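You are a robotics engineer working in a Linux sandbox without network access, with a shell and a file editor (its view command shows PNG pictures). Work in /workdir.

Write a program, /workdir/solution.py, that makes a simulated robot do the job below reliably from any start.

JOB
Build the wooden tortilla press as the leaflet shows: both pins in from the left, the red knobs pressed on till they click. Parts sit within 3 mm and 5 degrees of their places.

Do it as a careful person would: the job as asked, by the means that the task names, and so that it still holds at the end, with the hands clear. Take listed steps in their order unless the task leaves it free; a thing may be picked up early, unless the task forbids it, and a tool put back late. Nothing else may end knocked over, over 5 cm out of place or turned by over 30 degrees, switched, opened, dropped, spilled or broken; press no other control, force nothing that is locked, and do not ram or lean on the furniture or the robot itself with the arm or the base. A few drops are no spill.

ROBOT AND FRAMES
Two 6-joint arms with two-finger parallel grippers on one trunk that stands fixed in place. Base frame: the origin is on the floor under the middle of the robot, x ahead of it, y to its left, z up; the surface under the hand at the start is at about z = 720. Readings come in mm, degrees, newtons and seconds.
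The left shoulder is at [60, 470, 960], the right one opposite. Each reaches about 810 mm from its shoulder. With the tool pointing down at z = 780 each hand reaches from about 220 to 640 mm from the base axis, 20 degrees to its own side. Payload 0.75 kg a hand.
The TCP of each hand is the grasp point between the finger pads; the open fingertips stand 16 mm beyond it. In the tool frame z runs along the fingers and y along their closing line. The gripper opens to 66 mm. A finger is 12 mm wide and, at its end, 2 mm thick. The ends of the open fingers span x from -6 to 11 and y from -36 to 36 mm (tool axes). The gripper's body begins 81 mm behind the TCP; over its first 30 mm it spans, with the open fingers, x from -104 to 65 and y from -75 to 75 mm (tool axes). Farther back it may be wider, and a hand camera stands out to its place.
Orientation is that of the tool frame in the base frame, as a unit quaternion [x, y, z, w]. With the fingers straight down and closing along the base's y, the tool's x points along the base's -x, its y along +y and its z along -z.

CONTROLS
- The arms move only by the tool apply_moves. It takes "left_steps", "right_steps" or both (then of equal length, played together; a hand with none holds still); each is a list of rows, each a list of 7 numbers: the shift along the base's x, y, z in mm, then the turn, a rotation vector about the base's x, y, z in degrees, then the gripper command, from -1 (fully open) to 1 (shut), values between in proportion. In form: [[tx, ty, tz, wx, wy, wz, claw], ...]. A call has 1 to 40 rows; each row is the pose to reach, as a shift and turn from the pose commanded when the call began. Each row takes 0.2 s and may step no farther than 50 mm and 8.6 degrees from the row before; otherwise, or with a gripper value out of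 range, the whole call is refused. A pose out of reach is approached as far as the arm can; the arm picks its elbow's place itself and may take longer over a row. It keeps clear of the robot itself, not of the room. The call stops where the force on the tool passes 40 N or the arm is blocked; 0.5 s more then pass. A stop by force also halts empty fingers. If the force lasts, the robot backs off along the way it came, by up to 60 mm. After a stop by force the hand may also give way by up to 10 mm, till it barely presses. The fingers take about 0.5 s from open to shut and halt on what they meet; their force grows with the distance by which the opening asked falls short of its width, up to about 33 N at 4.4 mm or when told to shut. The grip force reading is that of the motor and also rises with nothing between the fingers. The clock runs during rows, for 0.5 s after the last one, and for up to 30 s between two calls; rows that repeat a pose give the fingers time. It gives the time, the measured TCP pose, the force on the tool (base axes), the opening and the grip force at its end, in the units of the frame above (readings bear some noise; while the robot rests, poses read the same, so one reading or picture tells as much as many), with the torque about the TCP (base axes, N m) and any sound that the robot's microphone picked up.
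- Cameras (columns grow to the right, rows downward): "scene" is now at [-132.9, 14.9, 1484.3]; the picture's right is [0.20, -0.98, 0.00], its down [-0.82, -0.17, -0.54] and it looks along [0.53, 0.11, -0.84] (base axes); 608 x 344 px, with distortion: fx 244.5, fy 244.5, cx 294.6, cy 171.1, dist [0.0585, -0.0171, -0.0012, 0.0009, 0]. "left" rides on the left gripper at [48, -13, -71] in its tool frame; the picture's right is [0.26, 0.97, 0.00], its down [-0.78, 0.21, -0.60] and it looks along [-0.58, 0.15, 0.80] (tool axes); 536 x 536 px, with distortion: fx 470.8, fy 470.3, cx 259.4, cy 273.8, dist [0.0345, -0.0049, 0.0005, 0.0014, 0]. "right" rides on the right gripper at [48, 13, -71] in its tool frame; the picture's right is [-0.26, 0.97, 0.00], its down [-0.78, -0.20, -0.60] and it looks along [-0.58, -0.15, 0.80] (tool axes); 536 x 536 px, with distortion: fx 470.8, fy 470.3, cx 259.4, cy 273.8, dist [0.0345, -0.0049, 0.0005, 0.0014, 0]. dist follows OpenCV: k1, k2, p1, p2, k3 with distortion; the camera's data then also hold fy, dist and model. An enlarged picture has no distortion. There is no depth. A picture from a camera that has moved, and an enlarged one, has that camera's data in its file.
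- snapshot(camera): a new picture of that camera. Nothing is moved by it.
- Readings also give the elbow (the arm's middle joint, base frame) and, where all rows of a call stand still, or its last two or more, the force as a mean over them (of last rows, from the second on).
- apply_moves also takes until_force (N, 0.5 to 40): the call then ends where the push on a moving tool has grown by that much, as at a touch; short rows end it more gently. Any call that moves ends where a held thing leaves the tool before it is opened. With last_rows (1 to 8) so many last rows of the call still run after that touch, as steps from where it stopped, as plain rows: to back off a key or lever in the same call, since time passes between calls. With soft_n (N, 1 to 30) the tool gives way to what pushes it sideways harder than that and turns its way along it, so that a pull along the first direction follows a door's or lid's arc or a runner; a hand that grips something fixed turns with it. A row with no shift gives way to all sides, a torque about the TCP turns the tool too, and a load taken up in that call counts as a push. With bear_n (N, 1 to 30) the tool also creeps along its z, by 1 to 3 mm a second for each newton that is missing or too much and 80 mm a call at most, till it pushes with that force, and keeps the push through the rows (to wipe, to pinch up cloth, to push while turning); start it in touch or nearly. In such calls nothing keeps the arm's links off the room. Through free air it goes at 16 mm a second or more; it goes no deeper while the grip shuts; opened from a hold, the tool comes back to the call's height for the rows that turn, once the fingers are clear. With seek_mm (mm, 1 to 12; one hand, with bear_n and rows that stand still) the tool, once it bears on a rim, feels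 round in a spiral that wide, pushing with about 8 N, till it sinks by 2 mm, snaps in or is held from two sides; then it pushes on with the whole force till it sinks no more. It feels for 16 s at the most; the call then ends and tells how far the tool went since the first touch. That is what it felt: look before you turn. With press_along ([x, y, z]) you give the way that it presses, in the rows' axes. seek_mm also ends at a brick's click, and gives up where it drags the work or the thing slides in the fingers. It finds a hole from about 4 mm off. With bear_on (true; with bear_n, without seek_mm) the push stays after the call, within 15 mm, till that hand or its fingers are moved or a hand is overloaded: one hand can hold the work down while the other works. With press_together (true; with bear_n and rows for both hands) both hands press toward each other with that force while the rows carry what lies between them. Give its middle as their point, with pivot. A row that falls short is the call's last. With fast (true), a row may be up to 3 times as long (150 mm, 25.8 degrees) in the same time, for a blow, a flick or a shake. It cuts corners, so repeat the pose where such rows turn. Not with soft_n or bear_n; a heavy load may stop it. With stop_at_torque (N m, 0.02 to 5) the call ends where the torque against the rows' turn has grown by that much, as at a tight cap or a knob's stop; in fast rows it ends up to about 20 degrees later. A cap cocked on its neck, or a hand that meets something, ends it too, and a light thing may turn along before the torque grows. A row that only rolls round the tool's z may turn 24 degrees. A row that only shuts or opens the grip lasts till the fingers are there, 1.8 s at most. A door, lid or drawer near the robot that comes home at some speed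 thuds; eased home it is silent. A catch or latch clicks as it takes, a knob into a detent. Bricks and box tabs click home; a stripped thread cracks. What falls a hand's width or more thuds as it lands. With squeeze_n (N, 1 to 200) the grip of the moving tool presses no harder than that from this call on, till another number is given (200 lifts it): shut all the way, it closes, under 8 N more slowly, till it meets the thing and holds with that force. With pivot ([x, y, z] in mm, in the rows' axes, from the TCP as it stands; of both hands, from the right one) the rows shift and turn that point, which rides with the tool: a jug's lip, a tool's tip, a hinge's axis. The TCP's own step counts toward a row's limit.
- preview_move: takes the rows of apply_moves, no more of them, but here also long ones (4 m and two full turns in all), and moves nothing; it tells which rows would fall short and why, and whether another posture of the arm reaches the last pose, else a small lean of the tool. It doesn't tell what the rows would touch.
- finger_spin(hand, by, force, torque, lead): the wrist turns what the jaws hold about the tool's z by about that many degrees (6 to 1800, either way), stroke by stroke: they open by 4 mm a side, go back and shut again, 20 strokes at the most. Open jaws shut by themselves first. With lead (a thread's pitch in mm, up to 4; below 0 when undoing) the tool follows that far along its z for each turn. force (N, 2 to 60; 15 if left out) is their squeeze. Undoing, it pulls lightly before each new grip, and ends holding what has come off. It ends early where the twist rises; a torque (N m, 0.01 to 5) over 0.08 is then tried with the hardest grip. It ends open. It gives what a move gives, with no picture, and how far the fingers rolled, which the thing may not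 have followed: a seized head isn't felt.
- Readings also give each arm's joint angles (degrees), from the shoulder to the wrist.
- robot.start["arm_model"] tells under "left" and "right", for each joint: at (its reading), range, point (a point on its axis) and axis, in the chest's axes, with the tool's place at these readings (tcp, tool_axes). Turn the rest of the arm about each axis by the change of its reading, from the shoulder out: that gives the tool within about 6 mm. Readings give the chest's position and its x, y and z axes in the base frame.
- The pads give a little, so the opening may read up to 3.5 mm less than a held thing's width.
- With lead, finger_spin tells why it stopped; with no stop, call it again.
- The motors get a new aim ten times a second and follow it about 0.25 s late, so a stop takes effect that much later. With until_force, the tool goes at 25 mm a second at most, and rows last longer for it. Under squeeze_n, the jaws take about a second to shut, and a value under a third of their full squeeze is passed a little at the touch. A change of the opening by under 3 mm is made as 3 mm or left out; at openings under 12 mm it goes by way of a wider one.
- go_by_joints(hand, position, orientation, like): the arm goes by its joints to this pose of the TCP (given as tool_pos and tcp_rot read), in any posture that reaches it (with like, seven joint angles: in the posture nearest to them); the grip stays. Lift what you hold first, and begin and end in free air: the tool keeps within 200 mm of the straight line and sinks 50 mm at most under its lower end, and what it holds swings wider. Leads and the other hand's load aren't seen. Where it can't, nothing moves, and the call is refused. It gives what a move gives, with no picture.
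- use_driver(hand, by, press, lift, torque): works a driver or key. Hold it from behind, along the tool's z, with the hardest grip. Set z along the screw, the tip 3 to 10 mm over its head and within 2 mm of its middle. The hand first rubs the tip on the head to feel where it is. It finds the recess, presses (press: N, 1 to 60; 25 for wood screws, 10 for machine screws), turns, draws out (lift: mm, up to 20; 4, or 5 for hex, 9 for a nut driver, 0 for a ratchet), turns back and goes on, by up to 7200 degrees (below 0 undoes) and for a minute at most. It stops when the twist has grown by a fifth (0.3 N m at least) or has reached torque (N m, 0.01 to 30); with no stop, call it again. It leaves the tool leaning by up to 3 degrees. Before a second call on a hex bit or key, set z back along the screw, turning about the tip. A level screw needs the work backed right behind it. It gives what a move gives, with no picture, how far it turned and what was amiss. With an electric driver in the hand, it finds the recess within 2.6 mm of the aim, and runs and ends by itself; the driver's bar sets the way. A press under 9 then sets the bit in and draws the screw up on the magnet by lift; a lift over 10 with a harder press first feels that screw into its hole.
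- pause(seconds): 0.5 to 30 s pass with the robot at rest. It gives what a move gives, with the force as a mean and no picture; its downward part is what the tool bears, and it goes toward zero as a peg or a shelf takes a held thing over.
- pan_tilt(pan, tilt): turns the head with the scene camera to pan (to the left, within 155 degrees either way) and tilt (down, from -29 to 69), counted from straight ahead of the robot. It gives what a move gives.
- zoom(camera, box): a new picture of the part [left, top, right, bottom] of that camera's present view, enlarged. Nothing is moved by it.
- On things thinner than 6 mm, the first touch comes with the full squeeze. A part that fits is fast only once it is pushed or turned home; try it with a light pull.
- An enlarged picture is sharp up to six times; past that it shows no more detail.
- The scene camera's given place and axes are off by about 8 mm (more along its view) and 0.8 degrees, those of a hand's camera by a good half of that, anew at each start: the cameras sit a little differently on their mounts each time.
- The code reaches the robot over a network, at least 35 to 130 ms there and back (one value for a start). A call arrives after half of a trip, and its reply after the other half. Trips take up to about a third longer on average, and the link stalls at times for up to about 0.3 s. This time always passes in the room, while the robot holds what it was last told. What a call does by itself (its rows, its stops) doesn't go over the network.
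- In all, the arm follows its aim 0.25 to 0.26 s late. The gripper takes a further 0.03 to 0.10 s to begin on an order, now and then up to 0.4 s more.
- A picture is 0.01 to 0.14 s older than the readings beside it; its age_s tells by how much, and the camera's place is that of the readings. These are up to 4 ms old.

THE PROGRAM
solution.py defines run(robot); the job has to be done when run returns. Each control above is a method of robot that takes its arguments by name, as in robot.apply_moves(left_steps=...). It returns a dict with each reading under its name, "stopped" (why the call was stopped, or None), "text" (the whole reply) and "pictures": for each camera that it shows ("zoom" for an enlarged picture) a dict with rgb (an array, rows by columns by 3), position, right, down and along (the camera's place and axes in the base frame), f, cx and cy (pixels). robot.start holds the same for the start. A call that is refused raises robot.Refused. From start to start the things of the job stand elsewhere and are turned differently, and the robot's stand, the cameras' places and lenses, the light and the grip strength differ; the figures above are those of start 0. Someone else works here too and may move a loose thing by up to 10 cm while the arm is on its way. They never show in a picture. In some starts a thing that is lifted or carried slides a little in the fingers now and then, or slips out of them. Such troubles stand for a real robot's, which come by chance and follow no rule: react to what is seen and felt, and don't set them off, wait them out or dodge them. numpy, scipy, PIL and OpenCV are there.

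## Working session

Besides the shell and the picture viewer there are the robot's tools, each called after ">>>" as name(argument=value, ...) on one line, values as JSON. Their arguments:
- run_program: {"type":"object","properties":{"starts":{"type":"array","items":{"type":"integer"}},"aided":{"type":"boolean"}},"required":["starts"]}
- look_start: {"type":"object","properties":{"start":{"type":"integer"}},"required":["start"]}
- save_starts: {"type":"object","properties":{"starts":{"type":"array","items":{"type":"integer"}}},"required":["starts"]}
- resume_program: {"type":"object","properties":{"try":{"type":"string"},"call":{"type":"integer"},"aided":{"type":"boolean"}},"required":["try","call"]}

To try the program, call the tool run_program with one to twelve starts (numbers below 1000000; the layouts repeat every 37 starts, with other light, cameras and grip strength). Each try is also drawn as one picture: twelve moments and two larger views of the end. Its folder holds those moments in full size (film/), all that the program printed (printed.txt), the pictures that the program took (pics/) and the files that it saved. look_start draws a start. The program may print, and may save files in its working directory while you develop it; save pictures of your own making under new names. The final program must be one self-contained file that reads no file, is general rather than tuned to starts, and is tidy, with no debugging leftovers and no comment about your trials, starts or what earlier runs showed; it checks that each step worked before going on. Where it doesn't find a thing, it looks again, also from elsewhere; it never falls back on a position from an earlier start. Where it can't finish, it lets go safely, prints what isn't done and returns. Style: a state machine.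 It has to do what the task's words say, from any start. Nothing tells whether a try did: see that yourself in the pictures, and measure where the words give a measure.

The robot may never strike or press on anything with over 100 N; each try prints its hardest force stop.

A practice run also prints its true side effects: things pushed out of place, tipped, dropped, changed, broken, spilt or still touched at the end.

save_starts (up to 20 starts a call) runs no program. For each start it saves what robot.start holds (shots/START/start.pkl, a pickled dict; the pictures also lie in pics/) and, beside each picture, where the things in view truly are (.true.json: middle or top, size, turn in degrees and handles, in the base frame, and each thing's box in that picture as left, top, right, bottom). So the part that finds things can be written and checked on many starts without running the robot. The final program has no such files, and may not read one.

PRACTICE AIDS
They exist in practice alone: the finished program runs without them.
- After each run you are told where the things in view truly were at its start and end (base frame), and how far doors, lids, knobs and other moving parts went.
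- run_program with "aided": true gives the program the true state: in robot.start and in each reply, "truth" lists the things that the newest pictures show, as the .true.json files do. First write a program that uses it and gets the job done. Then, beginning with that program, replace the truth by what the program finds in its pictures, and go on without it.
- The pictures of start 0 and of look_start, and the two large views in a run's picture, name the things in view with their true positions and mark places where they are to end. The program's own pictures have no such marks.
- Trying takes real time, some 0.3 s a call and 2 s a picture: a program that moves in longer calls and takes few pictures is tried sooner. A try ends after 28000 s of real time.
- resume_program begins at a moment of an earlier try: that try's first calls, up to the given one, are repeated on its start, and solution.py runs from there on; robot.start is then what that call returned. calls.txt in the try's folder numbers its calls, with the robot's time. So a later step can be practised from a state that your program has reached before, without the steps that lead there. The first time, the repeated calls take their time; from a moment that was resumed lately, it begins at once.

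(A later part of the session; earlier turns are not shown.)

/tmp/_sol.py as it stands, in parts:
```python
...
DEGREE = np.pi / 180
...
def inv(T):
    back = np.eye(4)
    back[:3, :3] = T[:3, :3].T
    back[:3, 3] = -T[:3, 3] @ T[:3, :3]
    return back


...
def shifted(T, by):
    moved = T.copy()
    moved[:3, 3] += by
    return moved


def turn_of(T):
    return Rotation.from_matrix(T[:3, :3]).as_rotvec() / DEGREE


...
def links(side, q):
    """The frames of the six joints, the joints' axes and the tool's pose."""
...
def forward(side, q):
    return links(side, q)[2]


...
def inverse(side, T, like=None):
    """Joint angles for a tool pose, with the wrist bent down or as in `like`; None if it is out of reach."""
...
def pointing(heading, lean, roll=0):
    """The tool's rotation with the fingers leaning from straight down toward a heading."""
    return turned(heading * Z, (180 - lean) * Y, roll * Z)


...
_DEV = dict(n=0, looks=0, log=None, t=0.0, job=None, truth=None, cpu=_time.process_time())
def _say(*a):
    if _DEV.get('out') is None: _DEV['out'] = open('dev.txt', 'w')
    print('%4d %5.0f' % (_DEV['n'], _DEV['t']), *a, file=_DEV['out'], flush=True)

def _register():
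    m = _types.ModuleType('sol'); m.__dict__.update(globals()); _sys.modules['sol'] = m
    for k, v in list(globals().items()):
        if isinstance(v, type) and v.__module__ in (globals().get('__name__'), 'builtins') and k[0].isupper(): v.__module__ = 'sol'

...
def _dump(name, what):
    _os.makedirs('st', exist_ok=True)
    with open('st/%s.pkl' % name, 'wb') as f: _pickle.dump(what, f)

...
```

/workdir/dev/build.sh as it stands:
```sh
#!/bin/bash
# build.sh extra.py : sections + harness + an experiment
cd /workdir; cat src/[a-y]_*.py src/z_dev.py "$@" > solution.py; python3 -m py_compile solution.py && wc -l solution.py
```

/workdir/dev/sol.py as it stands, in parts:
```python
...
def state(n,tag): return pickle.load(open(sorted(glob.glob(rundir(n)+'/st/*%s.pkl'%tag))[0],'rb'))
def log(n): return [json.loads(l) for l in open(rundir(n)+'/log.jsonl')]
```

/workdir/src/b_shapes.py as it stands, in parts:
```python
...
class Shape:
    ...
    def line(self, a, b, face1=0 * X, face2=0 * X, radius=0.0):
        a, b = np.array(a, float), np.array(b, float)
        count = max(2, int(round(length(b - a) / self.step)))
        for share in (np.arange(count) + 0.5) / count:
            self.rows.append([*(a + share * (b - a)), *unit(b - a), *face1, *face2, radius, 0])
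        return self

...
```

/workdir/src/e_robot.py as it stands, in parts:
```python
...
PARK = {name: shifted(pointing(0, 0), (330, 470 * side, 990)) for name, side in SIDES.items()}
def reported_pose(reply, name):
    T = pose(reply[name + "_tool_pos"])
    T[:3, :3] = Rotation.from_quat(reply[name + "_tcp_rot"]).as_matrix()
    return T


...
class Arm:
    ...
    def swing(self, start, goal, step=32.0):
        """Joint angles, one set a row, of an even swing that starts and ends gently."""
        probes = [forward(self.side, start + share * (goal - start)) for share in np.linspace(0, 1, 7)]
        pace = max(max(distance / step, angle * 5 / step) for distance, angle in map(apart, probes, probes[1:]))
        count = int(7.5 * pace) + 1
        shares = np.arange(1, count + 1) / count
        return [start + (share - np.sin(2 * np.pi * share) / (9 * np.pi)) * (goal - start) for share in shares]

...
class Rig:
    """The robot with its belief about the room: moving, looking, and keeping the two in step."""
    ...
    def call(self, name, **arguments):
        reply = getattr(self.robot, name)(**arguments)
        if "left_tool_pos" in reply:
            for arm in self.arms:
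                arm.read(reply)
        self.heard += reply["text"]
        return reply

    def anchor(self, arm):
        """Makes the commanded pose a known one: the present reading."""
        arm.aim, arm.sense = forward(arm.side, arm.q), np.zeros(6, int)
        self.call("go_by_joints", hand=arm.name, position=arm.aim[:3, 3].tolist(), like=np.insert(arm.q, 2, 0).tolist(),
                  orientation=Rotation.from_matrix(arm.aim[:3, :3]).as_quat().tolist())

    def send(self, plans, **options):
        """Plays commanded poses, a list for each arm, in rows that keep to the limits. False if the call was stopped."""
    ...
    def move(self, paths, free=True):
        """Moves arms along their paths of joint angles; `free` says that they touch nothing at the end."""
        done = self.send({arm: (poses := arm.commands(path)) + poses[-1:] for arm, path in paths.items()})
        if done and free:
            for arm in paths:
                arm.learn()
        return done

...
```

```bash
cd /workdir; cut -c1-190 runs/010_start1/dev.txt; ls runs/010_start1/pics
```

```text
   6     7 look 0006_001 board 0.91 base 1.00 | l 0.0/0.0 r 0.0/0.0 cpu 0.4
   9    11 mount True [ 49.5 -17.4 -76.4]
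  10    11 mount True [ 45.7  14.9 -66.2]
  10    11 look 0010_002 board 0.86 base 0.89 finger 0.91 finger 1.00 finger 0.54 finger 0.56 | l 12.6/3.4 r 10.2/1.4 cpu 2.0
  13    16 look 0013_003 board 0.87 base 1.00 finger 0.92 finger 0.91 | l 3.5/0.5 r 2.7/0.3 cpu 0.3
  16    18 look 0016_004 board 0.86 base 1.00 finger 0.95 finger 0.87 | l 1.7/0.2 r 1.1/0.1 cpu 0.3
  26    40 servo 5.15/0.59 5.25/0.91 3.53/0.60 [[-0.04, -2.91, -0.25, 0.04, -0.43, -0.26], [0.01, -0.44, 0.05, 0.16, -0.17, -0.21]]
  29    43 servo 1.64/0.27 0.19/0.34 1.92/0.34 [[-0.07, -2.91, -0.37, -0.12, -0.43, -0.26], [0.01, -0.35, -0.02, -0.07, 0.03, 0.37]]
  32    47 servo 1.76/0.53 3.27/0.54 1.93/0.47 [[-0.07, -2.75, -0.48, -0.23, 0.03, -0.19], [0.08, -0.5, -0.0, -0.07, 0.08, 0.09]]
  35    50 servo 0.47/0.44 0.77/0.23 1.31/0.04 [[-0.1, -2.92, -0.48, -0.27, -0.56, -0.06], [0.08, -0.5, 0.17, -0.15, 0.08, 0.3]]
  38    54 servo 1.07/0.32 0.81/0.17 0.82/0.11 [[-0.09, -2.92, -0.68, -0.18, -0.56, -0.17], [0.08, -0.31, 0.17, 0.12, -0.02, -0.12]]
  41    57 servo 1.31/0.36 3.84/0.66 1.58/0.30 [[-0.09, -2.81, -0.78, -0.2, -0.48, 0.23], [0.07, -0.35, -0.33, -0.14, -0.02, 0.28]]
  44    61 servo 4.06/0.92 1.81/0.06 0.49/0.57 [[0.04, -2.75, -0.78, -0.68, -0.38, 0.74], [0.09, -0.38, 0.34, -0.63, -0.2, 0.79]]
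  47    64 servo 2.99/0.92 1.22/0.39 2.46/0.53 [[-0.02, -2.75, -0.29, -0.27, -0.4, 0.16], [0.18, -0.54, 0.21, -0.22, 0.18, 0.24]]
  50    68 servo 0.54/0.34 1.67/0.29 2.80/0.34 [[-0.24, -2.58, -0.46, -0.27, -0.46, -0.57], [0.18, -0.5, 0.21, 0.29, 0.48, 0.24]]
  53    71 servo 2.79/0.31 0.61/0.28 1.38/0.25 [[-0.19, -2.72, -0.55, -0.09, -0.27, -0.31], [0.11, -0.5, 0.15, 0.21, 0.23, 0.13]]
  56    75 servo 1.69/0.44 1.26/0.23 1.47/0.44 [[-0.05, -2.72, -0.51, -0.28, -0.11, 0.16], [0.15, -0.4, 0.06, -0.11, -0.05, 0.21]]
  59    78 servo 1.06/0.35 0.18/0.25 1.54/0.35 [[-0.13, -2.74, -0.87, -0.0, -0.28, -0.26], [0.12, -0.33, 0.11, 0.05, 0.38, -0.03]]
  62    82 servo 0.26/0.12 1.46/0.10 1.00/0.26 [[-0.09, -2.71, -0.76, -0.14, -0.19, -0.17], [0.08, -0.42, 0.24, -0.09, 0.28, -0.12]]
  65    86 servo 3.16/0.68 2.29/0.78 0.83/0.14 [[0.02, -3.06, -0.57, -0.2, -0.35, -0.1], [0.1, -0.42, 0.26, -0.15, 0.02, -0.05]]
  70   100 servo 1.81/0.14 1.50/0.42 1.18/0.16 [[-0.18, -1.84, -0.42, -0.19, -0.28, -0.26], [0.19, -0.29, 0.16, -0.14, -0.23, -0.21]]
  73   104 servo 0.70/0.44 0.61/0.11 0.42/0.07 [[-0.17, -1.98, -0.34, -0.19, -0.13, -0.19], [0.13, -0.37, 0.16, -0.04, -0.08, 0.01]]
  76   107 servo 0.69/0.35 0.78/0.09 0.90/0.22 [[-0.15, -1.98, -0.53, -0.21, -0.5, -0.39], [0.13, -0.31, 0.16, -0.09, 0.14, -0.11]]
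  79   111 servo 3.91/0.46 1.07/0.28 1.19/0.38 [[-0.12, -2.34, -0.68, -0.18, -0.04, -0.44], [0.08, -0.23, 0.11, 0.07, 0.01, -0.28]]
  82   114 servo 1.90/0.39 1.20/0.32 1.01/0.20 [[-0.29, -2.39, -0.61, -0.05, -0.13, -0.6], [0.12, -0.28, 0.01, 0.29, 0.14, 0.25]]
  85   118 servo 1.32/0.39 0.76/0.31 0.76/0.17 [[-0.17, -2.35, -0.58, -0.24, -0.17, -0.28], [0.21, -0.23, 0.01, 0.18, -0.12, 0.15]]
  88   121 servo 2.11/0.27 1.89/0.24 1.44/0.25 [[-0.18, -2.39, -0.49, -0.64, -0.24, -0.06], [0.17, -0.33, 0.21, 0.04, -0.14, 0.48]]
  91   125 servo 1.20/0.26 1.21/0.25 0.90/0.09 [[-0.28, -2.48, -0.77, -0.4, -0.04, -0.6], [0.12, -0.33, 0.02, 0.64, 0.16, 0.4]]
  94   128 servo 0.86/0.44 1.05/0.29 0.52/0.48 [[-0.17, -2.48, -0.52, 0.05, -0.16, -0.37], [0.07, -0.22, 0.02, 0.1, -0.11, 0.26]]
  97   132 servo 0.92/0.53 1.35/0.28 0.71/0.41 [[-0.1, -2.48, -0.43, -0.3, -0.12, 0.21], [0.04, -0.32, 0.02, -0.25, 0.08, 0.26]]
 100   135 servo 1.81/0.16 0.74/0.42 2.51/0.22 [[-0.16, -2.48, -0.76, 0.1, -0.06, -0.43], [-0.02, -0.2, -0.01, 0.3, 0.17, -0.02]]
 103   139 servo 1.07/0.37 1.09/0.52 1.20/0.18 [[-0.08, -2.41, -0.53, -0.37, -0.14, 0.13], [0.12, -0.2, 0.11, -0.18, 0.19, 0.29]]
 106   142 servo 1.11/0.29 1.32/0.14 2.15/0.38 [[-0.24, -2.41, -0.69, -0.37, -0.24, -0.53], [0.12, -0.22, -0.02, 0.22, 0.05, 0.29]]
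 109   146 servo 0.44/0.19 0.90/0.42 1.82/0.27 [[-0.2, -2.42, -0.51, -0.08, -0.28, 0.03], [0.03, -0.26, 0.23, -0.03, -0.12, 0.08]]
000_left.json
000_left.png
000_right.json
000_right.png
000_scene.json
000_scene.png
006_zoom.json
006_zoom.png
007_zoom.json
007_zoom.png
010_zoom.json
010_zoom.png
011_zoom.json
011_zoom.png
012_zoom.json
012_zoom.png
015_zoom.json
015_zoom.png
016_zoom.json
016_zoom.png
018_zoom.json
018_zoom.png
019_zoom.json
019_zoom.png
022_zoom.json
022_zoom.png
023_zoom.json
023_zoom.png
025_zoom.json
025_zoom.png
```

```bash
cd /workdir/dev; cat > a1.py <<'E'
from sol import *
L=log(10)
np.set_printoptions(precision=2,suppress=True,linewidth=200,formatter={'float':lambda x:'%6.2f'%x})
prev=None
for d in L:
    if 24<=d['n']<=53:
        a=d['arms']['left'];q=np.array(a['q']);b=np.array(d['before']['left']);c=np.array(a['cmd'])
        print(d['n'],d['args']['left_steps'],'dq',q-b,'dc',c-prev,'c-q',c-q,''.join('-0+'[s+1] for s in a['sense']))
    if d['arms']['left']['cmd'] is not None: prev=np.array(d['arms']['left']['cmd'])
E
python3 a1.py
```

```text
24 3 dq [ -0.25  -0.02   0.04  -0.13  -0.21  -0.75] dc [ -0.38  -2.27   0.61  -0.13  -0.01  -0.84] c-q [ -0.04  -2.69   0.08  -0.17  -0.33   0.23] --+---
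25 3 dq [  0.06  -0.22   0.18   0.10   0.68   0.41] dc [  0.29  -0.60   0.15  -0.01   0.84   0.67] c-q [  0.18  -3.07   0.05  -0.28  -0.17   0.49] +-+-++
26 3 dq [  0.27  -0.53  -0.28  -0.43  -0.38   0.88] dc [  0.10  -0.38  -0.58  -0.11  -0.64   0.18] c-q [  0.01  -2.91  -0.25   0.04  -0.43  -0.21] +----+
27 3 dq [ -0.06   0.32   0.04  -0.75  -0.01   0.02] dc [ -0.12   2.86   0.46  -1.00   0.28   0.24] c-q [ -0.04  -0.38   0.18  -0.21  -0.14   0.00] -++-++
28 3 dq [  0.03  -0.02   0.32  -0.35  -0.22   0.03] dc [ -0.00   0.06   0.13  -0.25   0.03   0.21] c-q [ -0.07  -0.30  -0.02  -0.10   0.11   0.18] -++-++
29 3 dq [ -0.04   0.13  -0.07   0.34   0.34  -0.01] dc [ -0.03   0.08  -0.42   0.37   0.26   0.18] c-q [ -0.07  -0.35  -0.37  -0.07   0.03   0.37] -+-+++
30 4 dq [  1.50  -0.86   2.81  -2.16  -1.85   4.00] dc [  1.67  -3.39   3.33  -2.29  -2.25   3.70] c-q [  0.11  -2.89   0.15  -0.20  -0.38   0.08] +-+--+
31 3 dq [  0.03   0.17   0.33  -0.08   0.29  -0.37] dc [  0.09   2.56   0.17  -0.08   0.46  -0.64] c-q [  0.17  -0.50  -0.00  -0.20  -0.21  -0.19] +++-+-
32 3 dq [  0.15  -0.28  -0.05   0.02  -0.64   0.06] dc [  0.06  -2.53  -0.53  -0.00  -0.41   0.34] c-q [  0.08  -2.75  -0.48  -0.23   0.03   0.09] +----+
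33 3 dq [ -0.39  -0.32   0.81   0.49  -0.69  -0.84] dc [ -0.62  -0.55   1.78   0.57  -1.39  -0.99] c-q [ -0.14  -2.98   0.49  -0.15  -0.67  -0.06] --++--
34 3 dq [ -0.04  -0.22   0.51  -0.02  -0.57  -0.04] dc [ -0.08  -0.23   0.49  -0.16  -0.70   0.28] c-q [ -0.18  -3.00   0.48  -0.29  -0.80   0.26] --+--+
35 3 dq [ -0.12  -0.09   0.30  -0.08  -0.37   0.12] dc [ -0.04  -0.01  -0.01  -0.06  -0.13   0.17] c-q [ -0.10  -2.92   0.17  -0.27  -0.56   0.30] --+--+
36 3 dq [ -0.11   0.91  -0.89  -0.98   0.20   0.78] dc [ -0.17   3.51  -1.79  -0.88   0.85   0.32] c-q [ -0.17  -0.32  -0.73  -0.18   0.08  -0.16] -+--++
37 3 dq [ -0.08   0.11  -0.18  -0.11  -0.00  -0.40] dc [ -0.07   0.18  -0.25   0.15   0.00  -0.51] c-q [ -0.15  -0.25  -0.80   0.08   0.09  -0.27] -+-++-
38 3 dq [ -0.04   0.12  -0.20   0.17   0.12  -0.17] dc [  0.02   0.07  -0.07   0.21   0.01  -0.07] c-q [ -0.09  -0.31  -0.68   0.12  -0.02  -0.17] -+-++-
39 3 dq [  0.05  -0.34   0.44   0.77  -0.49  -0.40] dc [  0.23  -2.85   1.31   0.51  -0.95  -0.43] c-q [  0.10  -2.81   0.19  -0.14  -0.48  -0.21] +-++--
40 3 dq [  0.03   0.11   0.54  -0.14  -0.06  -0.51] dc [  0.01   2.61   0.02  -0.31   0.55  -0.03] c-q [  0.09  -0.31  -0.33  -0.30   0.13   0.28] +++-+-
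41 3 dq [  0.01   0.04  -0.42  -0.22   0.30   0.52] dc [ -0.01  -0.00  -0.87  -0.12   0.15   0.53] c-q [  0.07  -0.35  -0.78  -0.20  -0.02   0.28] ++--++
42 3 dq [  0.03  -1.55   1.54   0.10  -2.32  -0.42] dc [  0.21  -3.92   2.22   0.17  -2.33  -0.84] c-q [  0.24  -2.72  -0.11  -0.13  -0.03  -0.13] +-++--
43 3 dq [  0.32   0.12  -0.04   0.01   0.68  -0.24] dc [  0.18   2.46   0.22   0.01   0.50  -0.37] c-q [  0.09  -0.38   0.15  -0.14  -0.20  -0.26] +++++-
44 3 dq [ -0.28  -0.00   0.07   0.49  -0.09  -1.12] dc [ -0.33  -2.37   0.26  -0.00  -0.27  -0.12] c-q [  0.04  -2.75   0.34  -0.63  -0.38   0.74] --++--
45 3 dq [ -0.05   0.46  -1.22  -0.26   1.02  -0.51] dc [ -0.25   2.82  -2.20   0.61   1.61  -1.67] c-q [ -0.16  -0.39  -0.65   0.24   0.20  -0.41] -+-++-
46 3 dq [ -0.34  -0.05   0.27   1.39   0.43  -1.72] dc [ -0.20  -0.01   1.12   0.87   0.41  -1.15] c-q [ -0.02  -0.35   0.21  -0.28   0.18   0.16] -++++-
47 3 dq [  0.05   0.23  -0.48  -0.93  -0.01   1.12] dc [  0.26   0.04  -0.98  -0.92  -0.58   1.20] c-q [  0.18  -0.54  -0.29  -0.27  -0.40   0.24] ++---+
48 3 dq [ -1.07  -0.19  -0.02  -0.08   0.26  -1.69] dc [ -1.35  -2.23  -0.37   0.21   1.29  -2.18] c-q [ -0.10  -2.58  -0.64   0.02   0.63  -0.25] ---++-
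49 3 dq [ -0.01   0.02  -0.07   0.05   0.61  -0.23] dc [ -0.08   2.21  -0.35   0.24   0.46  -0.40] c-q [ -0.17  -0.39  -0.93   0.21   0.48  -0.42] -+-++-
50 3 dq [ -0.00   0.25  -0.75   0.12  -0.09  -0.02] dc [ -0.07   0.15  -0.29   0.20  -1.03  -0.17] c-q [ -0.24  -0.50  -0.46   0.29  -0.46  -0.57] -+-+--
51 3 dq [  0.11  -0.71   2.19  -0.48  -1.75   0.95] dc [  0.45  -3.04   2.80  -0.96  -1.75   1.72] c-q [  0.11  -2.82   0.15  -0.19  -0.47   0.21] +-+--+
52 3 dq [ -0.06  -0.26  -0.01   0.16  -0.20  -0.29] dc [ -0.41  -0.24  -0.68   0.56  -0.00  -0.81] c-q [ -0.25  -2.81  -0.51   0.21  -0.27  -0.31] ---+--
53 3 dq [ -0.07  -0.07  -0.00  -0.18   0.45   0.33] dc [ -0.01   0.02  -0.05  -0.48   0.95   0.77] c-q [ -0.19  -2.72  -0.55  -0.09   0.23   0.13] ----++
```

```bash
cd /workdir/dev; cat > a1.py <<'E'
from sol import *
L=log(10)
np.set_printoptions(precision=2,suppress=True,linewidth=200,formatter={'float':lambda x:'%7.2f'%x})
for d in L:
    if 39<=d['n']<=50:
        a=d['arms']['left'];q=np.array(a['q']);c=np.array(a['cmd']);j=np.delete(d['left_joint angles'],2)
        T=reported_pose(d,'left');F=forward(1,j)
        print(d['n'],'q',q,'j-q',j-q,'dT',T[:3,3]-F[:3,3],turn_of(T@inv(F)),d['left_tcp_rot'])
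print({k:v for k,v in L[43].items() if k not in('arms','before')})
E
python3 a1.py; tail -n 3 ../runs/010_start1/calls.txt | cut -c1-600
```

```text
39 q [  52.56   37.67   77.14  -19.22   46.73   46.24] j-q [   0.04   -0.07    0.06    0.02   -0.03   -0.04] dT [   0.42    0.28   -0.40] [   0.04    0.01    0.08] [0.147, 0.967, -0.03, 0.208]
40 q [  52.58   37.78   77.69  -19.37   46.67   45.73] j-q [   0.02    0.02    0.01    0.07    0.03   -0.13] dT [   0.38    0.01    0.35] [  -0.07   -0.07    0.10] [0.153, 0.966, -0.025, 0.205]
41 q [  52.59   37.82   77.27  -19.59   46.97   46.25] j-q [   0.01   -0.02    0.03    0.09    0.03   -0.05] dT [   0.34   -0.02    0.04] [  -0.00   -0.07    0.01] [0.149, 0.967, -0.025, 0.207]
42 q [  52.63   36.27   78.81  -19.49   44.65   45.83] j-q [  -0.03    0.03   -0.11   -0.01    0.15   -0.03] dT [  -0.36   -0.19   -0.26] [  -0.07   -0.00   -0.04] [0.155, 0.963, -0.041, 0.218]
43 q [  52.95   36.39   78.77  -19.48   45.33   45.58] j-q [  -0.05    0.01    0.03   -0.02   -0.03    0.02] dT [  -0.36   -0.39    0.16] [  -0.01    0.01   -0.05] [0.159, 0.963, -0.036, 0.214]
44 q [  52.67   36.39   78.85  -18.99   45.23   44.46] j-q [   0.03    0.01    0.05   -0.11    0.07    0.04] dT [   0.22   -0.39    0.35] [  -0.15    0.01    0.02] [0.164, 0.963, -0.036, 0.212]
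45 q [  52.63   36.86   77.63  -19.25   46.26   43.95] j-q [  -0.03   -0.06    0.07    0.15    0.04   -0.15] dT [   0.33   -0.36   -0.00] [  -0.02   -0.11    0.03] [0.167, 0.962, -0.031, 0.213]
46 q [  52.28   36.80   77.90  -17.86   46.69   42.23] j-q [   0.02   -0.00   -0.10    0.06    0.21   -0.13] dT [   0.22   -0.05   -0.35] [  -0.11   -0.06    0.05] [0.172, 0.964, -0.03, 0.203]
47 q [  52.34   37.03   77.41  -18.78   46.68   43.34] j-q [  -0.04   -0.03   -0.01    0.08    0.12   -0.14] dT [  -0.02   -0.43   -0.19] [  -0.08   -0.07    0.02] [0.167, 0.963, -0.029, 0.209]
48 q [  51.27   36.84   77.39  -18.86   46.94   41.65] j-q [   0.03    0.06    0.01    0.06    0.06   -0.15] dT [   0.55    0.00    0.74] [  -0.13   -0.10    0.13] [0.172, 0.962, -0.023, 0.21]
49 q [  51.26   36.86   77.33  -18.82   47.55   41.42] j-q [  -0.06   -0.06   -0.03    0.12    0.05   -0.12] dT [  -0.24   -0.21   -0.57] [   0.04   -0.04   -0.01] [0.173, 0.963, -0.019, 0.207]
50 q [  51.26   37.11   76.57  -18.69   47.46   41.40] j-q [  -0.06   -0.01   -0.07    0.09    0.14   -0.10] dT [  -0.26   -0.39   -0.28] [  -0.04   -0.07   -0.05] [0.172, 0.962, -0.023, 0.21]
{'stopped': None, 't': 60.9, 'left_tool_pos': [440.7, 46.8, 857.0], 'left_tcp_rot': [0.164, 0.963, -0.036, 0.212], 'left_contact_force': [11.1, -14.8, -4.9], 'left_moment': [0.03, -0.05, 0.01], 'left_finger_gap': 66.0, 'left_grip_force': 0.0, 'left_joint angles': [52.7, 36.4, 0.0, 78.9, -19.1, 45.3, 44.5], 'left_elbow': [196.9, 290.0, 1166.0], 'right_tool_pos': [330.5, -469.4, 985.2], 'right_tcp_rot': [0.003, 1.0, 0.017, 0.004], 'right_contact_force': [4.2, -0.9, -1.8], 'right_moment': [-0.02, 0.01, -0.03], 'right_finger_gap': 66.0, 'right_grip_force': 0.1, 'right_joint angles': [-1.3, -15.0, 0.0, 120.6, 2.0, 74.0, -1.6], 'right_elbow':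 [39.9, -469.9, 1265.0], "left joints allow a turn about the tool's z of": [220.0, -130.0], 'chest position': [0.1, 0.0, 959.9], 'chest axes': [[1.0, 0.0, 0.0], [0.0, 1.0, 0.0], [0.0, 0.0, 1.0]], 'head pan, tilt': [0.0, 52.0], 'n': 44, 'name': 'apply_moves', 'args': {'left_steps': 3}}
107 143.2 s apply_moves
108 144.4 s apply_moves
109 145.5 s apply_moves
```

```bash
cd /workdir; cat > dev/x2.py <<'E'

def run(robot):
    _register()
    rig = Rig(robot); arm = rig.left
    for a in rig.arms: rig.anchor(a)
    rig.move({a: a.swing(a.q, inverse(a.side, PARK[a.name])) for a in rig.arms})
    rig.move({arm: arm.swing(arm.q, inverse(1, shifted(pointing(-20, 22), (445, 60, 900))))})
    np.set_printoptions(formatter={'float': lambda x: '%6.2f' % x})
    def go(tag, rows, **k):
        q, T = arm.q, forward(1, arm.q)
        rig.call('apply_moves', left_steps=[list(map(float, r)) + [-1] for r in rows], **k)
        T2 = forward(1, arm.q)
        _say(tag, 'dq', arm.q - q, 'dx', T2[:3, 3] - T[:3, 3], turn_of(T2 @ inv(T)))
    for k in range(6): go('zero1', [[0] * 6])
    for k in range(4): go('zero8', [[0] * 6] * 8)
    for k in range(2):
        q = arm.q; rig.call('pause', seconds=2); _say('pause', arm.q - q)
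    for k in range(6): go('tiny ', [[0.01, 0, 0, 0, 0, 0]])
    for k in range(10): go('roll ', [[0, 0, 0, *(arm.aim[:3, 2] * 0.5)]])
    for k in range(8): go('roll4', [[0, 0, 0, *(arm.aim[:3, 2] * 0.5)]] * 5)
    for k in range(14): go('down ', [[0, 0, -1, 0, 0, 0]] * 2)
    for k in range(6): go('until', [[0, 0, -1, 0, 0, 0]] * 2, until_force=30)
E
dev/build.sh dev/x2.py
```

```text
1339 solution.py
```

>>> run_program(starts=[1])

```text
start 1: the program ran to its end; ended at 72 s after 60 calls; force stops 0; side effects: none; picture: runs/011_start1/film.png
truly, at the start (base frame, mm): hinge block middle [732.0, 252.0, 749.0], turned -5.0 degrees; hinge block middle [619.0, 305.0, 758.0], turned -90.0 degrees; lever post middle [551.0, 305.0, 776.0], turned -90.0 degrees; lever post middle [492.0, 264.0, 776.0], turned 70.0 degrees; press lid middle [586.0, -320.0, 753.0], turned -90.0 degrees; pressure bar middle [614.0, 436.0, 736.0], turned -104.0 degrees; press lever middle [586.0, -185.0, 741.0], turned -90.0 degrees; steel pin middle [625.0, 194.0, 745.0], turned -2.0 degrees; steel pin middle [545.0, 194.0, 745.0], turned -2.0 degrees; red knob middle [625.0, -125.0, 743.0], turned -94.0 degrees; red knob middle [545.0, -125.0, 743.0], turned -93.0 degrees; press base middle [585.0, 10.0, 743.0], turned -90.0 degrees; tortilla press board middle [585.0, 10.0, 733.0], turned -90.0 degrees
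truly, at the end (base frame, mm): hinge block middle [732.0, 252.0, 749.0], turned -5.0 degrees; hinge block middle [619.0, 305.0, 758.0], turned -90.0 degrees; lever post middle [551.0, 305.0, 776.0], turned -90.0 degrees; lever post middle [492.0, 264.0, 776.0], turned 70.0 degrees; press lid middle [586.0, -320.0, 753.0], turned -90.0 degrees; pressure bar middle [614.0, 436.0, 736.0], turned -104.0 degrees; press lever middle [586.0, -185.0, 741.0], turned -90.0 degrees; steel pin middle [625.0, 194.0, 745.0], turned -2.0 degrees; steel pin middle [545.0, 194.0, 745.0], turned -2.0 degrees; red knob middle [625.0, -125.0, 743.0], turned -94.0 degrees; red knob middle [545.0, -125.0, 743.0], turned -93.0 degrees; press base middle [585.0, 10.0, 743.0], turned -90.0 degrees; tortilla press board middle [585.0, 10.0, 733.0], turned -90.0 degrees; yellow t-shirt middle [585.0, -532.0, 758.0], its own corners (two of the hem, then the upper outer ends) [[587.0, -605.0, 721.0], [577.0, -544.0, 721.0], [671.0, -477.0, 721.0], [505.0, -586.0, 721.0]], the middle of its top edge [587.0, -452.0, 732.0], 18% lying open; tortilla press leaflet middle [855.0, -12.0, 853.0], turned -95.0 degrees
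```

```bash
cd /workdir; cut -c1-150 runs/011_start1/dev.txt
```

```text
   5    12 zero1 dq [  0.01   0.04  -0.12   0.01   0.08  -0.01] dx [  0.10  -0.30   0.20] [ -0.00  -0.00  -0.00]
   6    12 zero1 dq [  0.05   0.02  -0.00  -0.14  -0.07   0.24] dx [  0.10  -0.30  -0.00] [ -0.04  -0.11   0.11]
   7    13 zero1 dq [  0.03  -0.03   0.08  -0.12  -0.12   0.11] dx [  0.00  -0.10   0.00] [ -0.02  -0.11   0.00]
   8    14 zero1 dq [ -0.00   0.03  -0.05   0.00   0.02  -0.01] dx [  0.10  -0.10  -0.00] [  0.00  -0.00  -0.00]
   9    15 zero1 dq [  0.02   0.02  -0.06  -0.02  -0.14   0.02] dx [  0.30  -0.70   0.30] [ -0.13  -0.11  -0.04]
  10    15 zero1 dq [  0.01   0.02  -0.03  -0.00   0.01   0.00] dx [ -0.00  -0.10  -0.00] [  0.00   0.00  -0.00]
  11    18 zero8 dq [ -0.05   0.05  -0.12   0.23   0.05  -0.17] dx [  0.10  -0.30   0.00] [ -0.09   0.13  -0.02]
  12    20 zero8 dq [  0.01   0.05  -0.07   0.00   0.02   0.00] dx [  0.10  -0.20  -0.10] [  0.00   0.00  -0.00]
  13    22 zero8 dq [  0.03   0.01   0.04  -0.12  -0.11   0.11] dx [  0.10  -0.20  -0.10] [ -0.02  -0.11   0.00]
  14    24 zero8 dq [  0.01   0.02  -0.02  -0.00  -0.00   0.01] dx [ -0.00  -0.10  -0.10] [  0.00   0.00   0.00]
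  15    26 pause [ -0.00   0.04  -0.03  -0.00  -0.01   0.00]
  16    29 pause [ -0.04  -0.05   0.26   0.10  -0.30  -0.14]
  17    30 tiny  dq [  0.01  -0.01   0.03  -0.01  -0.02   0.02] dx [ -0.10  -0.00  -0.10] [ -0.00  -0.00   0.00]
  18    30 tiny  dq [  0.00   0.01   0.01  -0.00  -0.01   0.00] dx [  0.00  -0.00  -0.10] [ -0.00  -0.00  -0.00]
  19    31 tiny  dq [ -0.03   0.04  -0.07   0.12   0.10  -0.11] dx [  0.00   0.10  -0.10] [  0.02   0.11  -0.00]
  20    32 tiny  dq [  0.00   0.01   0.01  -0.00  -0.01   0.00] dx [ -0.00  -0.00  -0.10] [ -0.00   0.00  -0.00]
  21    33 tiny  dq [  0.06   0.01   0.03  -0.23  -0.02   0.18] dx [  0.00   0.00  -0.10] [  0.09  -0.13   0.02]
  22    34 tiny  dq [ -0.02  -0.01  -0.00   0.01   0.01  -0.02] dx [  0.10   0.10   0.10] [ -0.00  -0.00  -0.00]
  23    34 roll  dq [  0.03   0.01   0.01  -0.19  -0.01   0.01] dx [  0.20   0.10  -0.00] [  0.11  -0.13  -0.09]
  24    35 roll  dq [ -0.03   0.05  -0.12   0.15   0.13  -0.24] dx [ -0.00  -0.10   0.00] [  0.04   0.11  -0.11]
  25    36 roll  dq [  0.01  -0.03   0.08  -0.08  -0.12  -0.64] dx [  0.10   0.00  -0.00] [  0.21  -0.17  -0.66]
  26    36 roll  dq [ -0.01  -0.00   0.02   0.02  -0.04  -0.74] dx [  0.00   0.00  -0.10] [  0.23  -0.08  -0.68]
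  27    37 roll  dq [  0.04   0.01  -0.02  -0.19   0.01   0.01] dx [  0.20  -0.00   0.10] [  0.11  -0.14  -0.09]
  28    38 roll  dq [ -0.01   0.00  -0.01   0.04   0.01  -0.74] dx [  0.00   0.00  -0.00] [  0.23  -0.06  -0.66]
  29    39 roll  dq [ -0.00   0.02  -0.03   0.03   0.01  -0.73] dx [ -0.00  -0.10  -0.10] [  0.23  -0.06  -0.66]
  30    40 roll  dq [  0.01   0.02  -0.03  -0.00   0.01   0.00] dx [  0.00  -0.10  -0.00] [  0.00   0.00   0.00]
  31    40 roll  dq [  0.03   0.04  -0.07  -0.08   0.10  -0.68] dx [ -0.00  -0.00   0.00] [  0.34  -0.10  -0.67]
  32    41 roll  dq [  0.01  -0.04   0.12  -0.06  -0.16  -0.76] dx [  0.00  -0.00  -0.10] [  0.23  -0.17  -0.77]
  33    43 roll4 dq [  0.01   0.02  -0.03  -0.00   0.01   0.00] dx [  0.00  -0.10  -0.00] [ -0.00  -0.00  -0.00]
  34    44 roll4 dq [ -0.02  -0.00   0.04   0.04  -0.07  -0.87] dx [  0.00  -0.00  -0.20] [  0.25  -0.08  -0.80]
  35    46 roll4 dq [  0.04  -0.05   0.13  -0.18  -0.09  -0.08] dx [ -0.10   0.20  -0.10] [  0.13  -0.14  -0.20]
  36    47 roll4 dq [ -0.03   0.05  -0.12   0.14   0.13  -0.85] dx [  0.00  -0.10  -0.00] [  0.26   0.03  -0.69]
  37    49 roll4 dq [  0.04  -0.02   0.08  -0.09  -0.13  -0.60] dx [ -0.10  -0.20  -0.10] [  0.21  -0.17  -0.66]
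  38    50 roll4 dq [  0.01   0.02  -0.03  -0.00   0.01   0.00] dx [  0.00  -0.10  -0.00] [ -0.00   0.00   0.00]
  39    52 roll4 dq [ -0.00   0.09  -0.15   0.05   0.19  -0.91] dx [  0.00   0.00  -0.20] [  0.39  -0.00  -0.78]
  40    53 roll4 dq [ -0.03  -0.01   0.03   0.06  -0.05  -0.28] dx [  0.10   0.10  -0.10] [  0.04  -0.00  -0.22]
  41    54 down  dq [ -0.01  -0.01   0.04  -0.00  -0.03  -0.00] dx [  0.00   0.10  -0.10] [  0.00  -0.00   0.00]
  42    55 down  dq [  0.06   0.02   0.02  -0.24  -0.05   0.16] dx [  0.10  -0.10  -0.10] [  0.08  -0.16  -0.01]
  43    56 down  dq [  0.01   0.02  -0.02  -0.00  -0.00   0.01] dx [ -0.00  -0.10  -0.10] [  0.00  -0.00  -0.00]
  44    57 down  dq [ -0.02  -0.06   0.21   0.01  -0.48  -0.07] dx [  0.30  -0.50  -0.20] [ -0.25  -0.16  -0.15]
  45    58 down  dq [  0.04   0.07  -0.06  -0.12   0.08   0.08] dx [ -0.00   0.00  -0.30] [  0.11  -0.03   0.02]
  46    59 down  dq [ -0.00   0.00   0.05  -0.00  -0.21   0.03] dx [  0.20  -0.40  -0.10] [ -0.14  -0.08  -0.02]
  47    60 down  dq [  0.01   0.09  -0.06  -0.01  -0.03   0.02] dx [  0.10  -0.30  -0.50] [  0.00   0.00  -0.00]
  48    61 down  dq [  0.07  -0.02   0.12  -0.16  -0.19   0.15] dx [ -0.20  -0.30  -0.30] [ -0.03  -0.13  -0.03]
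  49    62 down  dq [ -0.01   0.03   0.12  -0.02  -0.14   0.03] dx [  0.00   0.20  -0.80] [ -0.00  -0.00  -0.00]
  50    63 down  dq [ -0.01   0.02   0.04   0.02  -0.07  -0.11] dx [ -0.00   0.00  -0.40] [  0.02  -0.00  -0.11]
  51    64 down  dq [ -0.00   0.20   0.07   0.03  -0.16   0.17] dx [ -0.20   0.00  -2.30] [  0.01   0.13   0.14]
  52    65 down  dq [  0.02   0.10  -0.01  -0.14  -0.18   0.09] dx [  0.40  -0.40  -0.60] [ -0.03  -0.13  -0.03]
  53    66 down  dq [ -0.06   0.02   0.06   0.21  -0.09  -0.15] dx [ -0.10   0.10  -0.60] [ -0.08   0.14  -0.02]
  54    67 down  dq [  0.02  -0.01   0.12  -0.11  -0.20   0.00] dx [ -0.00  -0.10  -0.40] [ -0.01  -0.11  -0.11]
  55    68 until dq [  0.00   0.10   0.10  -0.04  -0.20   0.07] dx [  0.00   0.00  -1.40] [ -0.00  -0.00   0.00]
  56    69 until dq [  0.03   0.10  -0.06  -0.12   0.04   0.09] dx [  0.10   0.00  -0.60] [  0.11  -0.03   0.02]
  57    70 until dq [ -0.00   0.09   0.02  -0.02  -0.11   0.03] dx [  0.10  -0.10  -0.90] [ -0.00  -0.00   0.00]
  58    70 until dq [  0.03   0.09   0.15  -0.06  -0.22   0.12] dx [ -0.30  -0.10  -1.50] [  0.00  -0.00  -0.00]
  59    71 until dq [ -0.02   0.09   0.09  -0.03  -0.17   0.04] dx [  0.10   0.10  -1.20] [ -0.00  -0.00   0.00]
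  60    72 until dq [  0.00   0.01   0.08  -0.02  -0.09   0.03] dx [ -0.10   0.10  -0.50] [  0.00   0.00   0.00]
```

```bash
cd /workdir; cat > dev/x2.py <<'E'

def run(robot):
    _register()
    rig = Rig(robot); arm = rig.left
    for a in rig.arms: rig.anchor(a)
    rig.move({a: a.swing(a.q, inverse(a.side, PARK[a.name])) for a in rig.arms})
    rig.move({arm: arm.swing(arm.q, inverse(1, shifted(pointing(-20, 22), (430, 100, 930))))})
    c = arm.command.copy(); out = []
    def go(tag, cs):
        rig.send({arm: [forward(1, x) for x in cs]})
        out.append((tag, _DEV['t'], np.array(cs), arm.q.copy()))
    s = np.array([1, -1, 1, 1, 1, 1.0])
    for k in range(45): c = c + .1 * s; go('up', [c])
    for k in range(60): c = c - .1 * s; go('down', [c])
    for size, n in ((1, 1), (2, 1), (2, 4), (3, 2), (3, 8), (1, 4)):
        for sign in (1, -1):
            for k in range(4 if size < 3 else 3):
                d = size * sign * s * (1, 1.0, 1, 1, 1, 1); go('%d/%d' % (size, n), [c + d * (i + 1) / n for i in range(n)]); c = c + d
    _dump('steps', out)
E
dev/build.sh dev/x2.py
```

```text
1336 solution.py
```

>>> run_program(starts=[1])

```text
start 1: the program ran to its end; ended at 143 s after 153 calls; force stops 0; side effects: none; picture: runs/012_start1/film.png
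truly, at the start (base frame, mm): hinge block middle [732.0, 252.0, 749.0], turned -5.0 degrees; hinge block middle [619.0, 305.0, 758.0], turned -90.0 degrees; lever post middle [551.0, 305.0, 776.0], turned -90.0 degrees; lever post middle [492.0, 264.0, 776.0], turned 70.0 degrees; press lid middle [586.0, -320.0, 753.0], turned -90.0 degrees; pressure bar middle [614.0, 436.0, 736.0], turned -104.0 degrees; press lever middle [586.0, -185.0, 741.0], turned -90.0 degrees; steel pin middle [625.0, 194.0, 745.0], turned -2.0 degrees; steel pin middle [545.0, 194.0, 745.0], turned -2.0 degrees; red knob middle [625.0, -125.0, 743.0], turned -94.0 degrees; red knob middle [545.0, -125.0, 743.0], turned -93.0 degrees; press base middle [585.0, 10.0, 743.0], turned -90.0 degrees; tortilla press board middle [585.0, 10.0, 733.0], turned -90.0 degrees
truly, at the end (base frame, mm): hinge block middle [732.0, 252.0, 749.0], turned -5.0 degrees; hinge block middle [619.0, 305.0, 758.0], turned -90.0 degrees; lever post middle [551.0, 305.0, 776.0], turned -90.0 degrees; lever post middle [492.0, 264.0, 776.0], turned 70.0 degrees; press lid middle [586.0, -320.0, 753.0], turned -90.0 degrees; pressure bar middle [614.0, 436.0, 736.0], turned -104.0 degrees; press lever middle [586.0, -185.0, 741.0], turned -90.0 degrees; steel pin middle [625.0, 194.0, 745.0], turned -2.0 degrees; steel pin middle [545.0, 194.0, 745.0], turned -2.0 degrees; red knob middle [625.0, -125.0, 743.0], turned -94.0 degrees; red knob middle [545.0, -125.0, 743.0], turned -93.0 degrees; press base middle [585.0, 10.0, 743.0], turned -90.0 degrees; tortilla press board middle [585.0, 10.0, 733.0], turned -90.0 degrees; yellow t-shirt middle [585.0, -532.0, 758.0], its own corners (two of the hem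, then the upper outer ends) [[587.0, -605.0, 721.0], [577.0, -544.0, 721.0], [671.0, -477.0, 721.0], [505.0, -586.0, 721.0]], the middle of its top edge [587.0, -452.0, 732.0], 18% lying open; tortilla press leaflet middle [855.0, -12.0, 853.0], turned -95.0 degrees
```

```bash
cd /workdir/dev; cat > plot.py <<'E'
import numpy as np,cv2
def plot(series,w=900,h=150,ylim=None):
    im=np.full((h,w,3),255,np.uint8)
    ys=np.concatenate([y for y in series]);lo,hi=ylim or (ys.min()-.05,ys.max()+.05)
    for v in np.arange(np.ceil(lo*2)/2,hi,.5):
        r=int((hi-v)/(hi-lo)*h);cv2.line(im,(0,r),(w,r),(200,200,200) if v else (120,120,120));cv2.putText(im,'%.1f'%v,(0,r),0,.35,(0,0,0))
    for y,c in zip(series,((255,0,0),(0,0,255),(0,160,0))):
        p=np.c_[np.linspace(25,w-5,len(y)),(hi-y)/(hi-lo)*h].astype(np.int32)
        cv2.polylines(im,[p],False,c,1,cv2.LINE_AA)
        for u in p: cv2.circle(im,tuple(map(int,u)),2,c,-1)
    return im
E
cat > a1.py <<'E'
from sol import *
from plot import plot
out=state(12,'steps')
e=np.array([cs[-1]-q for tag,t,cs,q in out])
cv2.imwrite('/workdir/m.png',np.vstack([plot([e[:,j]],1300,160) for j in range(6)]))
print([ (i,o[0]) for i,o in enumerate(out) if i==0 or o[0]!=out[i-1][0]])
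E
python3 a1.py
```

```text
[(0, 'up'), (45, 'down'), (105, '1/1'), (113, '2/1'), (121, '2/4'), (129, '3/2'), (135, '3/8'), (141, '1/4')]
```

View /workdir/m.png

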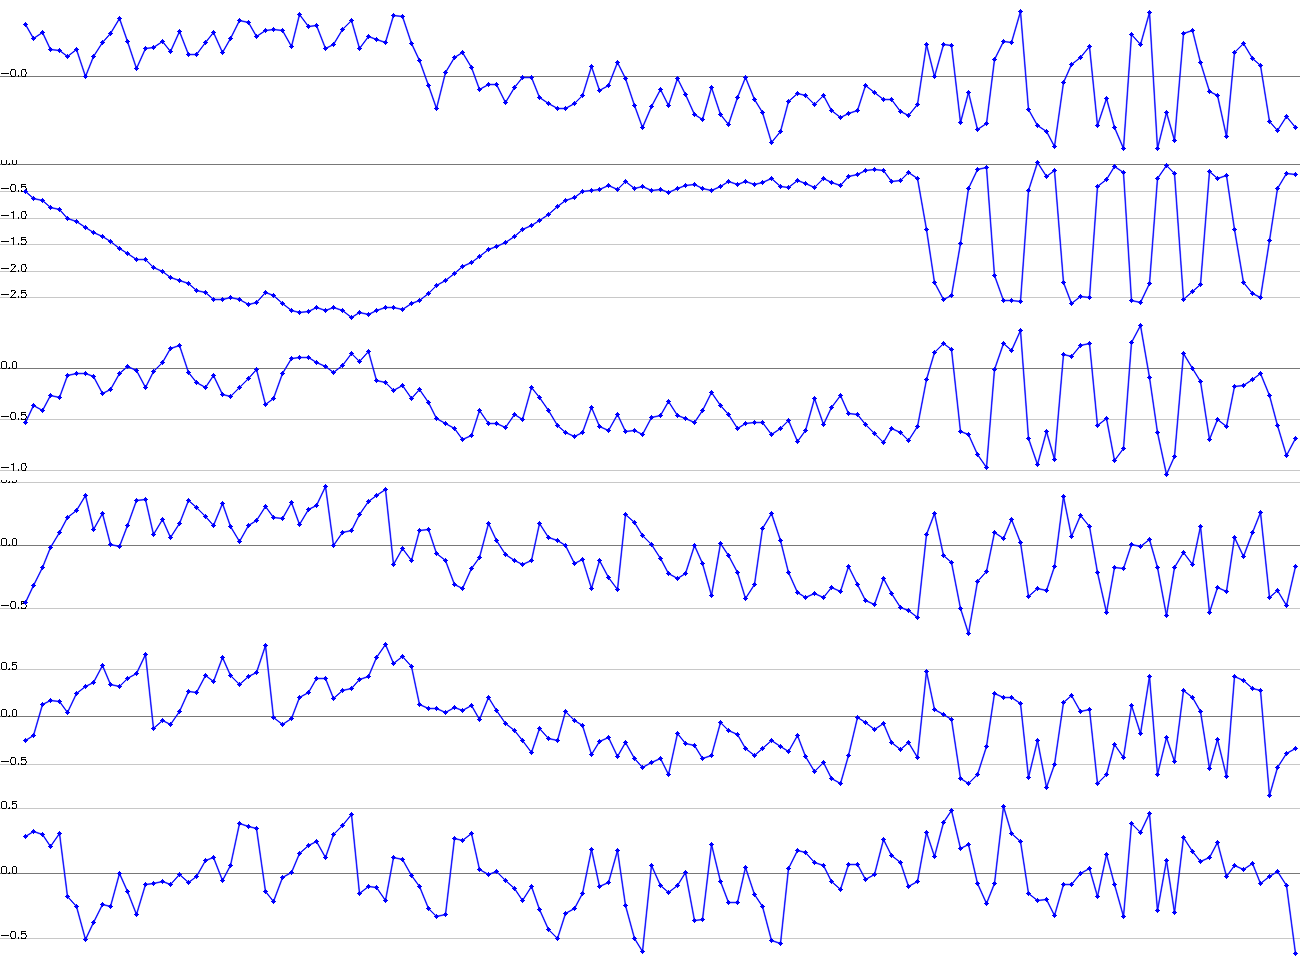

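```bash
cd /workdir/dev; cat > a1.py <<'E'
from sol import *
from plot import plot
out=state(12,'steps');L=log(12)[-len(out):]
def fuse(d):
    j=np.delete(d['left_joint angles'],2);T=reported_pose(d,'left')
    frames,axes,F=links(1,j)
    J=np.vstack([np.cross(axes,F[:3,3]-frames[:,:3,3]).T*DEGREE,axes.T])
    w=1/np.array([.08]*3+[.04]*3);r=np.r_[T[:3,3]-F[:3,3],turn_of(T@inv(F))]
    A=np.vstack([J*w[:,None],np.eye(6)/.03]);dq=np.linalg.lstsq(A,np.r_[r*w,np.zeros(6)],rcond=None)[0]
    return j+dq,np.r_[r-J@dq,dq]
Q=np.array([fuse(d)[0] for d in L]);R=np.array([fuse(d)[1] for d in L]);print(R.mean(0),R.std(0))
e=np.array([o[2][-1] for o in out])-Q
dq=np.diff(Q[:105],axis=0)
cv2.imwrite('/workdir/m.png',np.vstack([plot([dq[:,j]*5],1100,130,(-2,2)) for j in range(3)]+[plot([e[:,0]*5],1100,150)]))
for a,b in((105,113),(113,121),(121,129),(129,135),(135,141),(141,149)): print(out[a][0],e[a:b,:3].T.round(2).tolist())
E
python3 a1.py
```

```text
[-0.01  0.   -0.02 -0.02 -0.03  0.02 -0.    0.    0.    0.   -0.01  0.01] [0.04 0.04 0.03 0.04 0.04 0.04 0.03 0.03 0.02 0.02 0.02 0.02]
1/1 [[0.17, 0.02, 0.14, 0.16, -0.22, -0.06, -0.24, -0.21], [-1.26, -2.26, -2.5, -2.49, -1.48, -0.47, -0.08, -0.1], [-0.03, 0.25, 0.19, 0.26, -0.63, -0.58, -0.86, -0.87]]
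2/1 [[0.07, 0.17, 0.16, 0.3, -0.13, -0.18, -0.19, -0.31], [-2.1, -2.62, -2.55, -2.6, -0.55, 0.04, -0.2, -0.1], [0.05, 0.37, 0.17, 0.43, -0.55, -0.93, -0.63, -0.91]]
2/4 [[-0.03, 0.06, 0.1, 0.17, -0.16, -0.08, -0.21, -0.31], [-2.27, -2.63, -2.5, -2.47, -0.41, -0.3, -0.04, -0.19], [0.26, 0.18, 0.27, 0.22, -0.54, -0.43, -0.89, -0.68]]
3/2 [[0.18, 0.13, 0.29, -0.3, -0.16, -0.28], [-2.56, -2.61, -2.21, -0.28, -0.07, -0.18], [0.25, 0.45, -0.13, -0.59, -0.95, -0.83]]
3/8 [[0.17, 0.21, 0.07, -0.04, -0.09, -0.23], [-2.53, -2.38, -2.27, -0.12, -0.28, -0.2], [0.14, -0.0, -0.1, -0.72, -0.47, -0.55]]
1/4 [[0.1, 0.17, 0.07, 0.08, -0.18, -0.26, -0.19, -0.2], [-1.22, -2.22, -2.4, -2.49, -1.43, -0.47, -0.21, -0.25], [-0.15, -0.15, -0.14, -0.04, -0.25, -0.55, -0.75, -0.57]]
```

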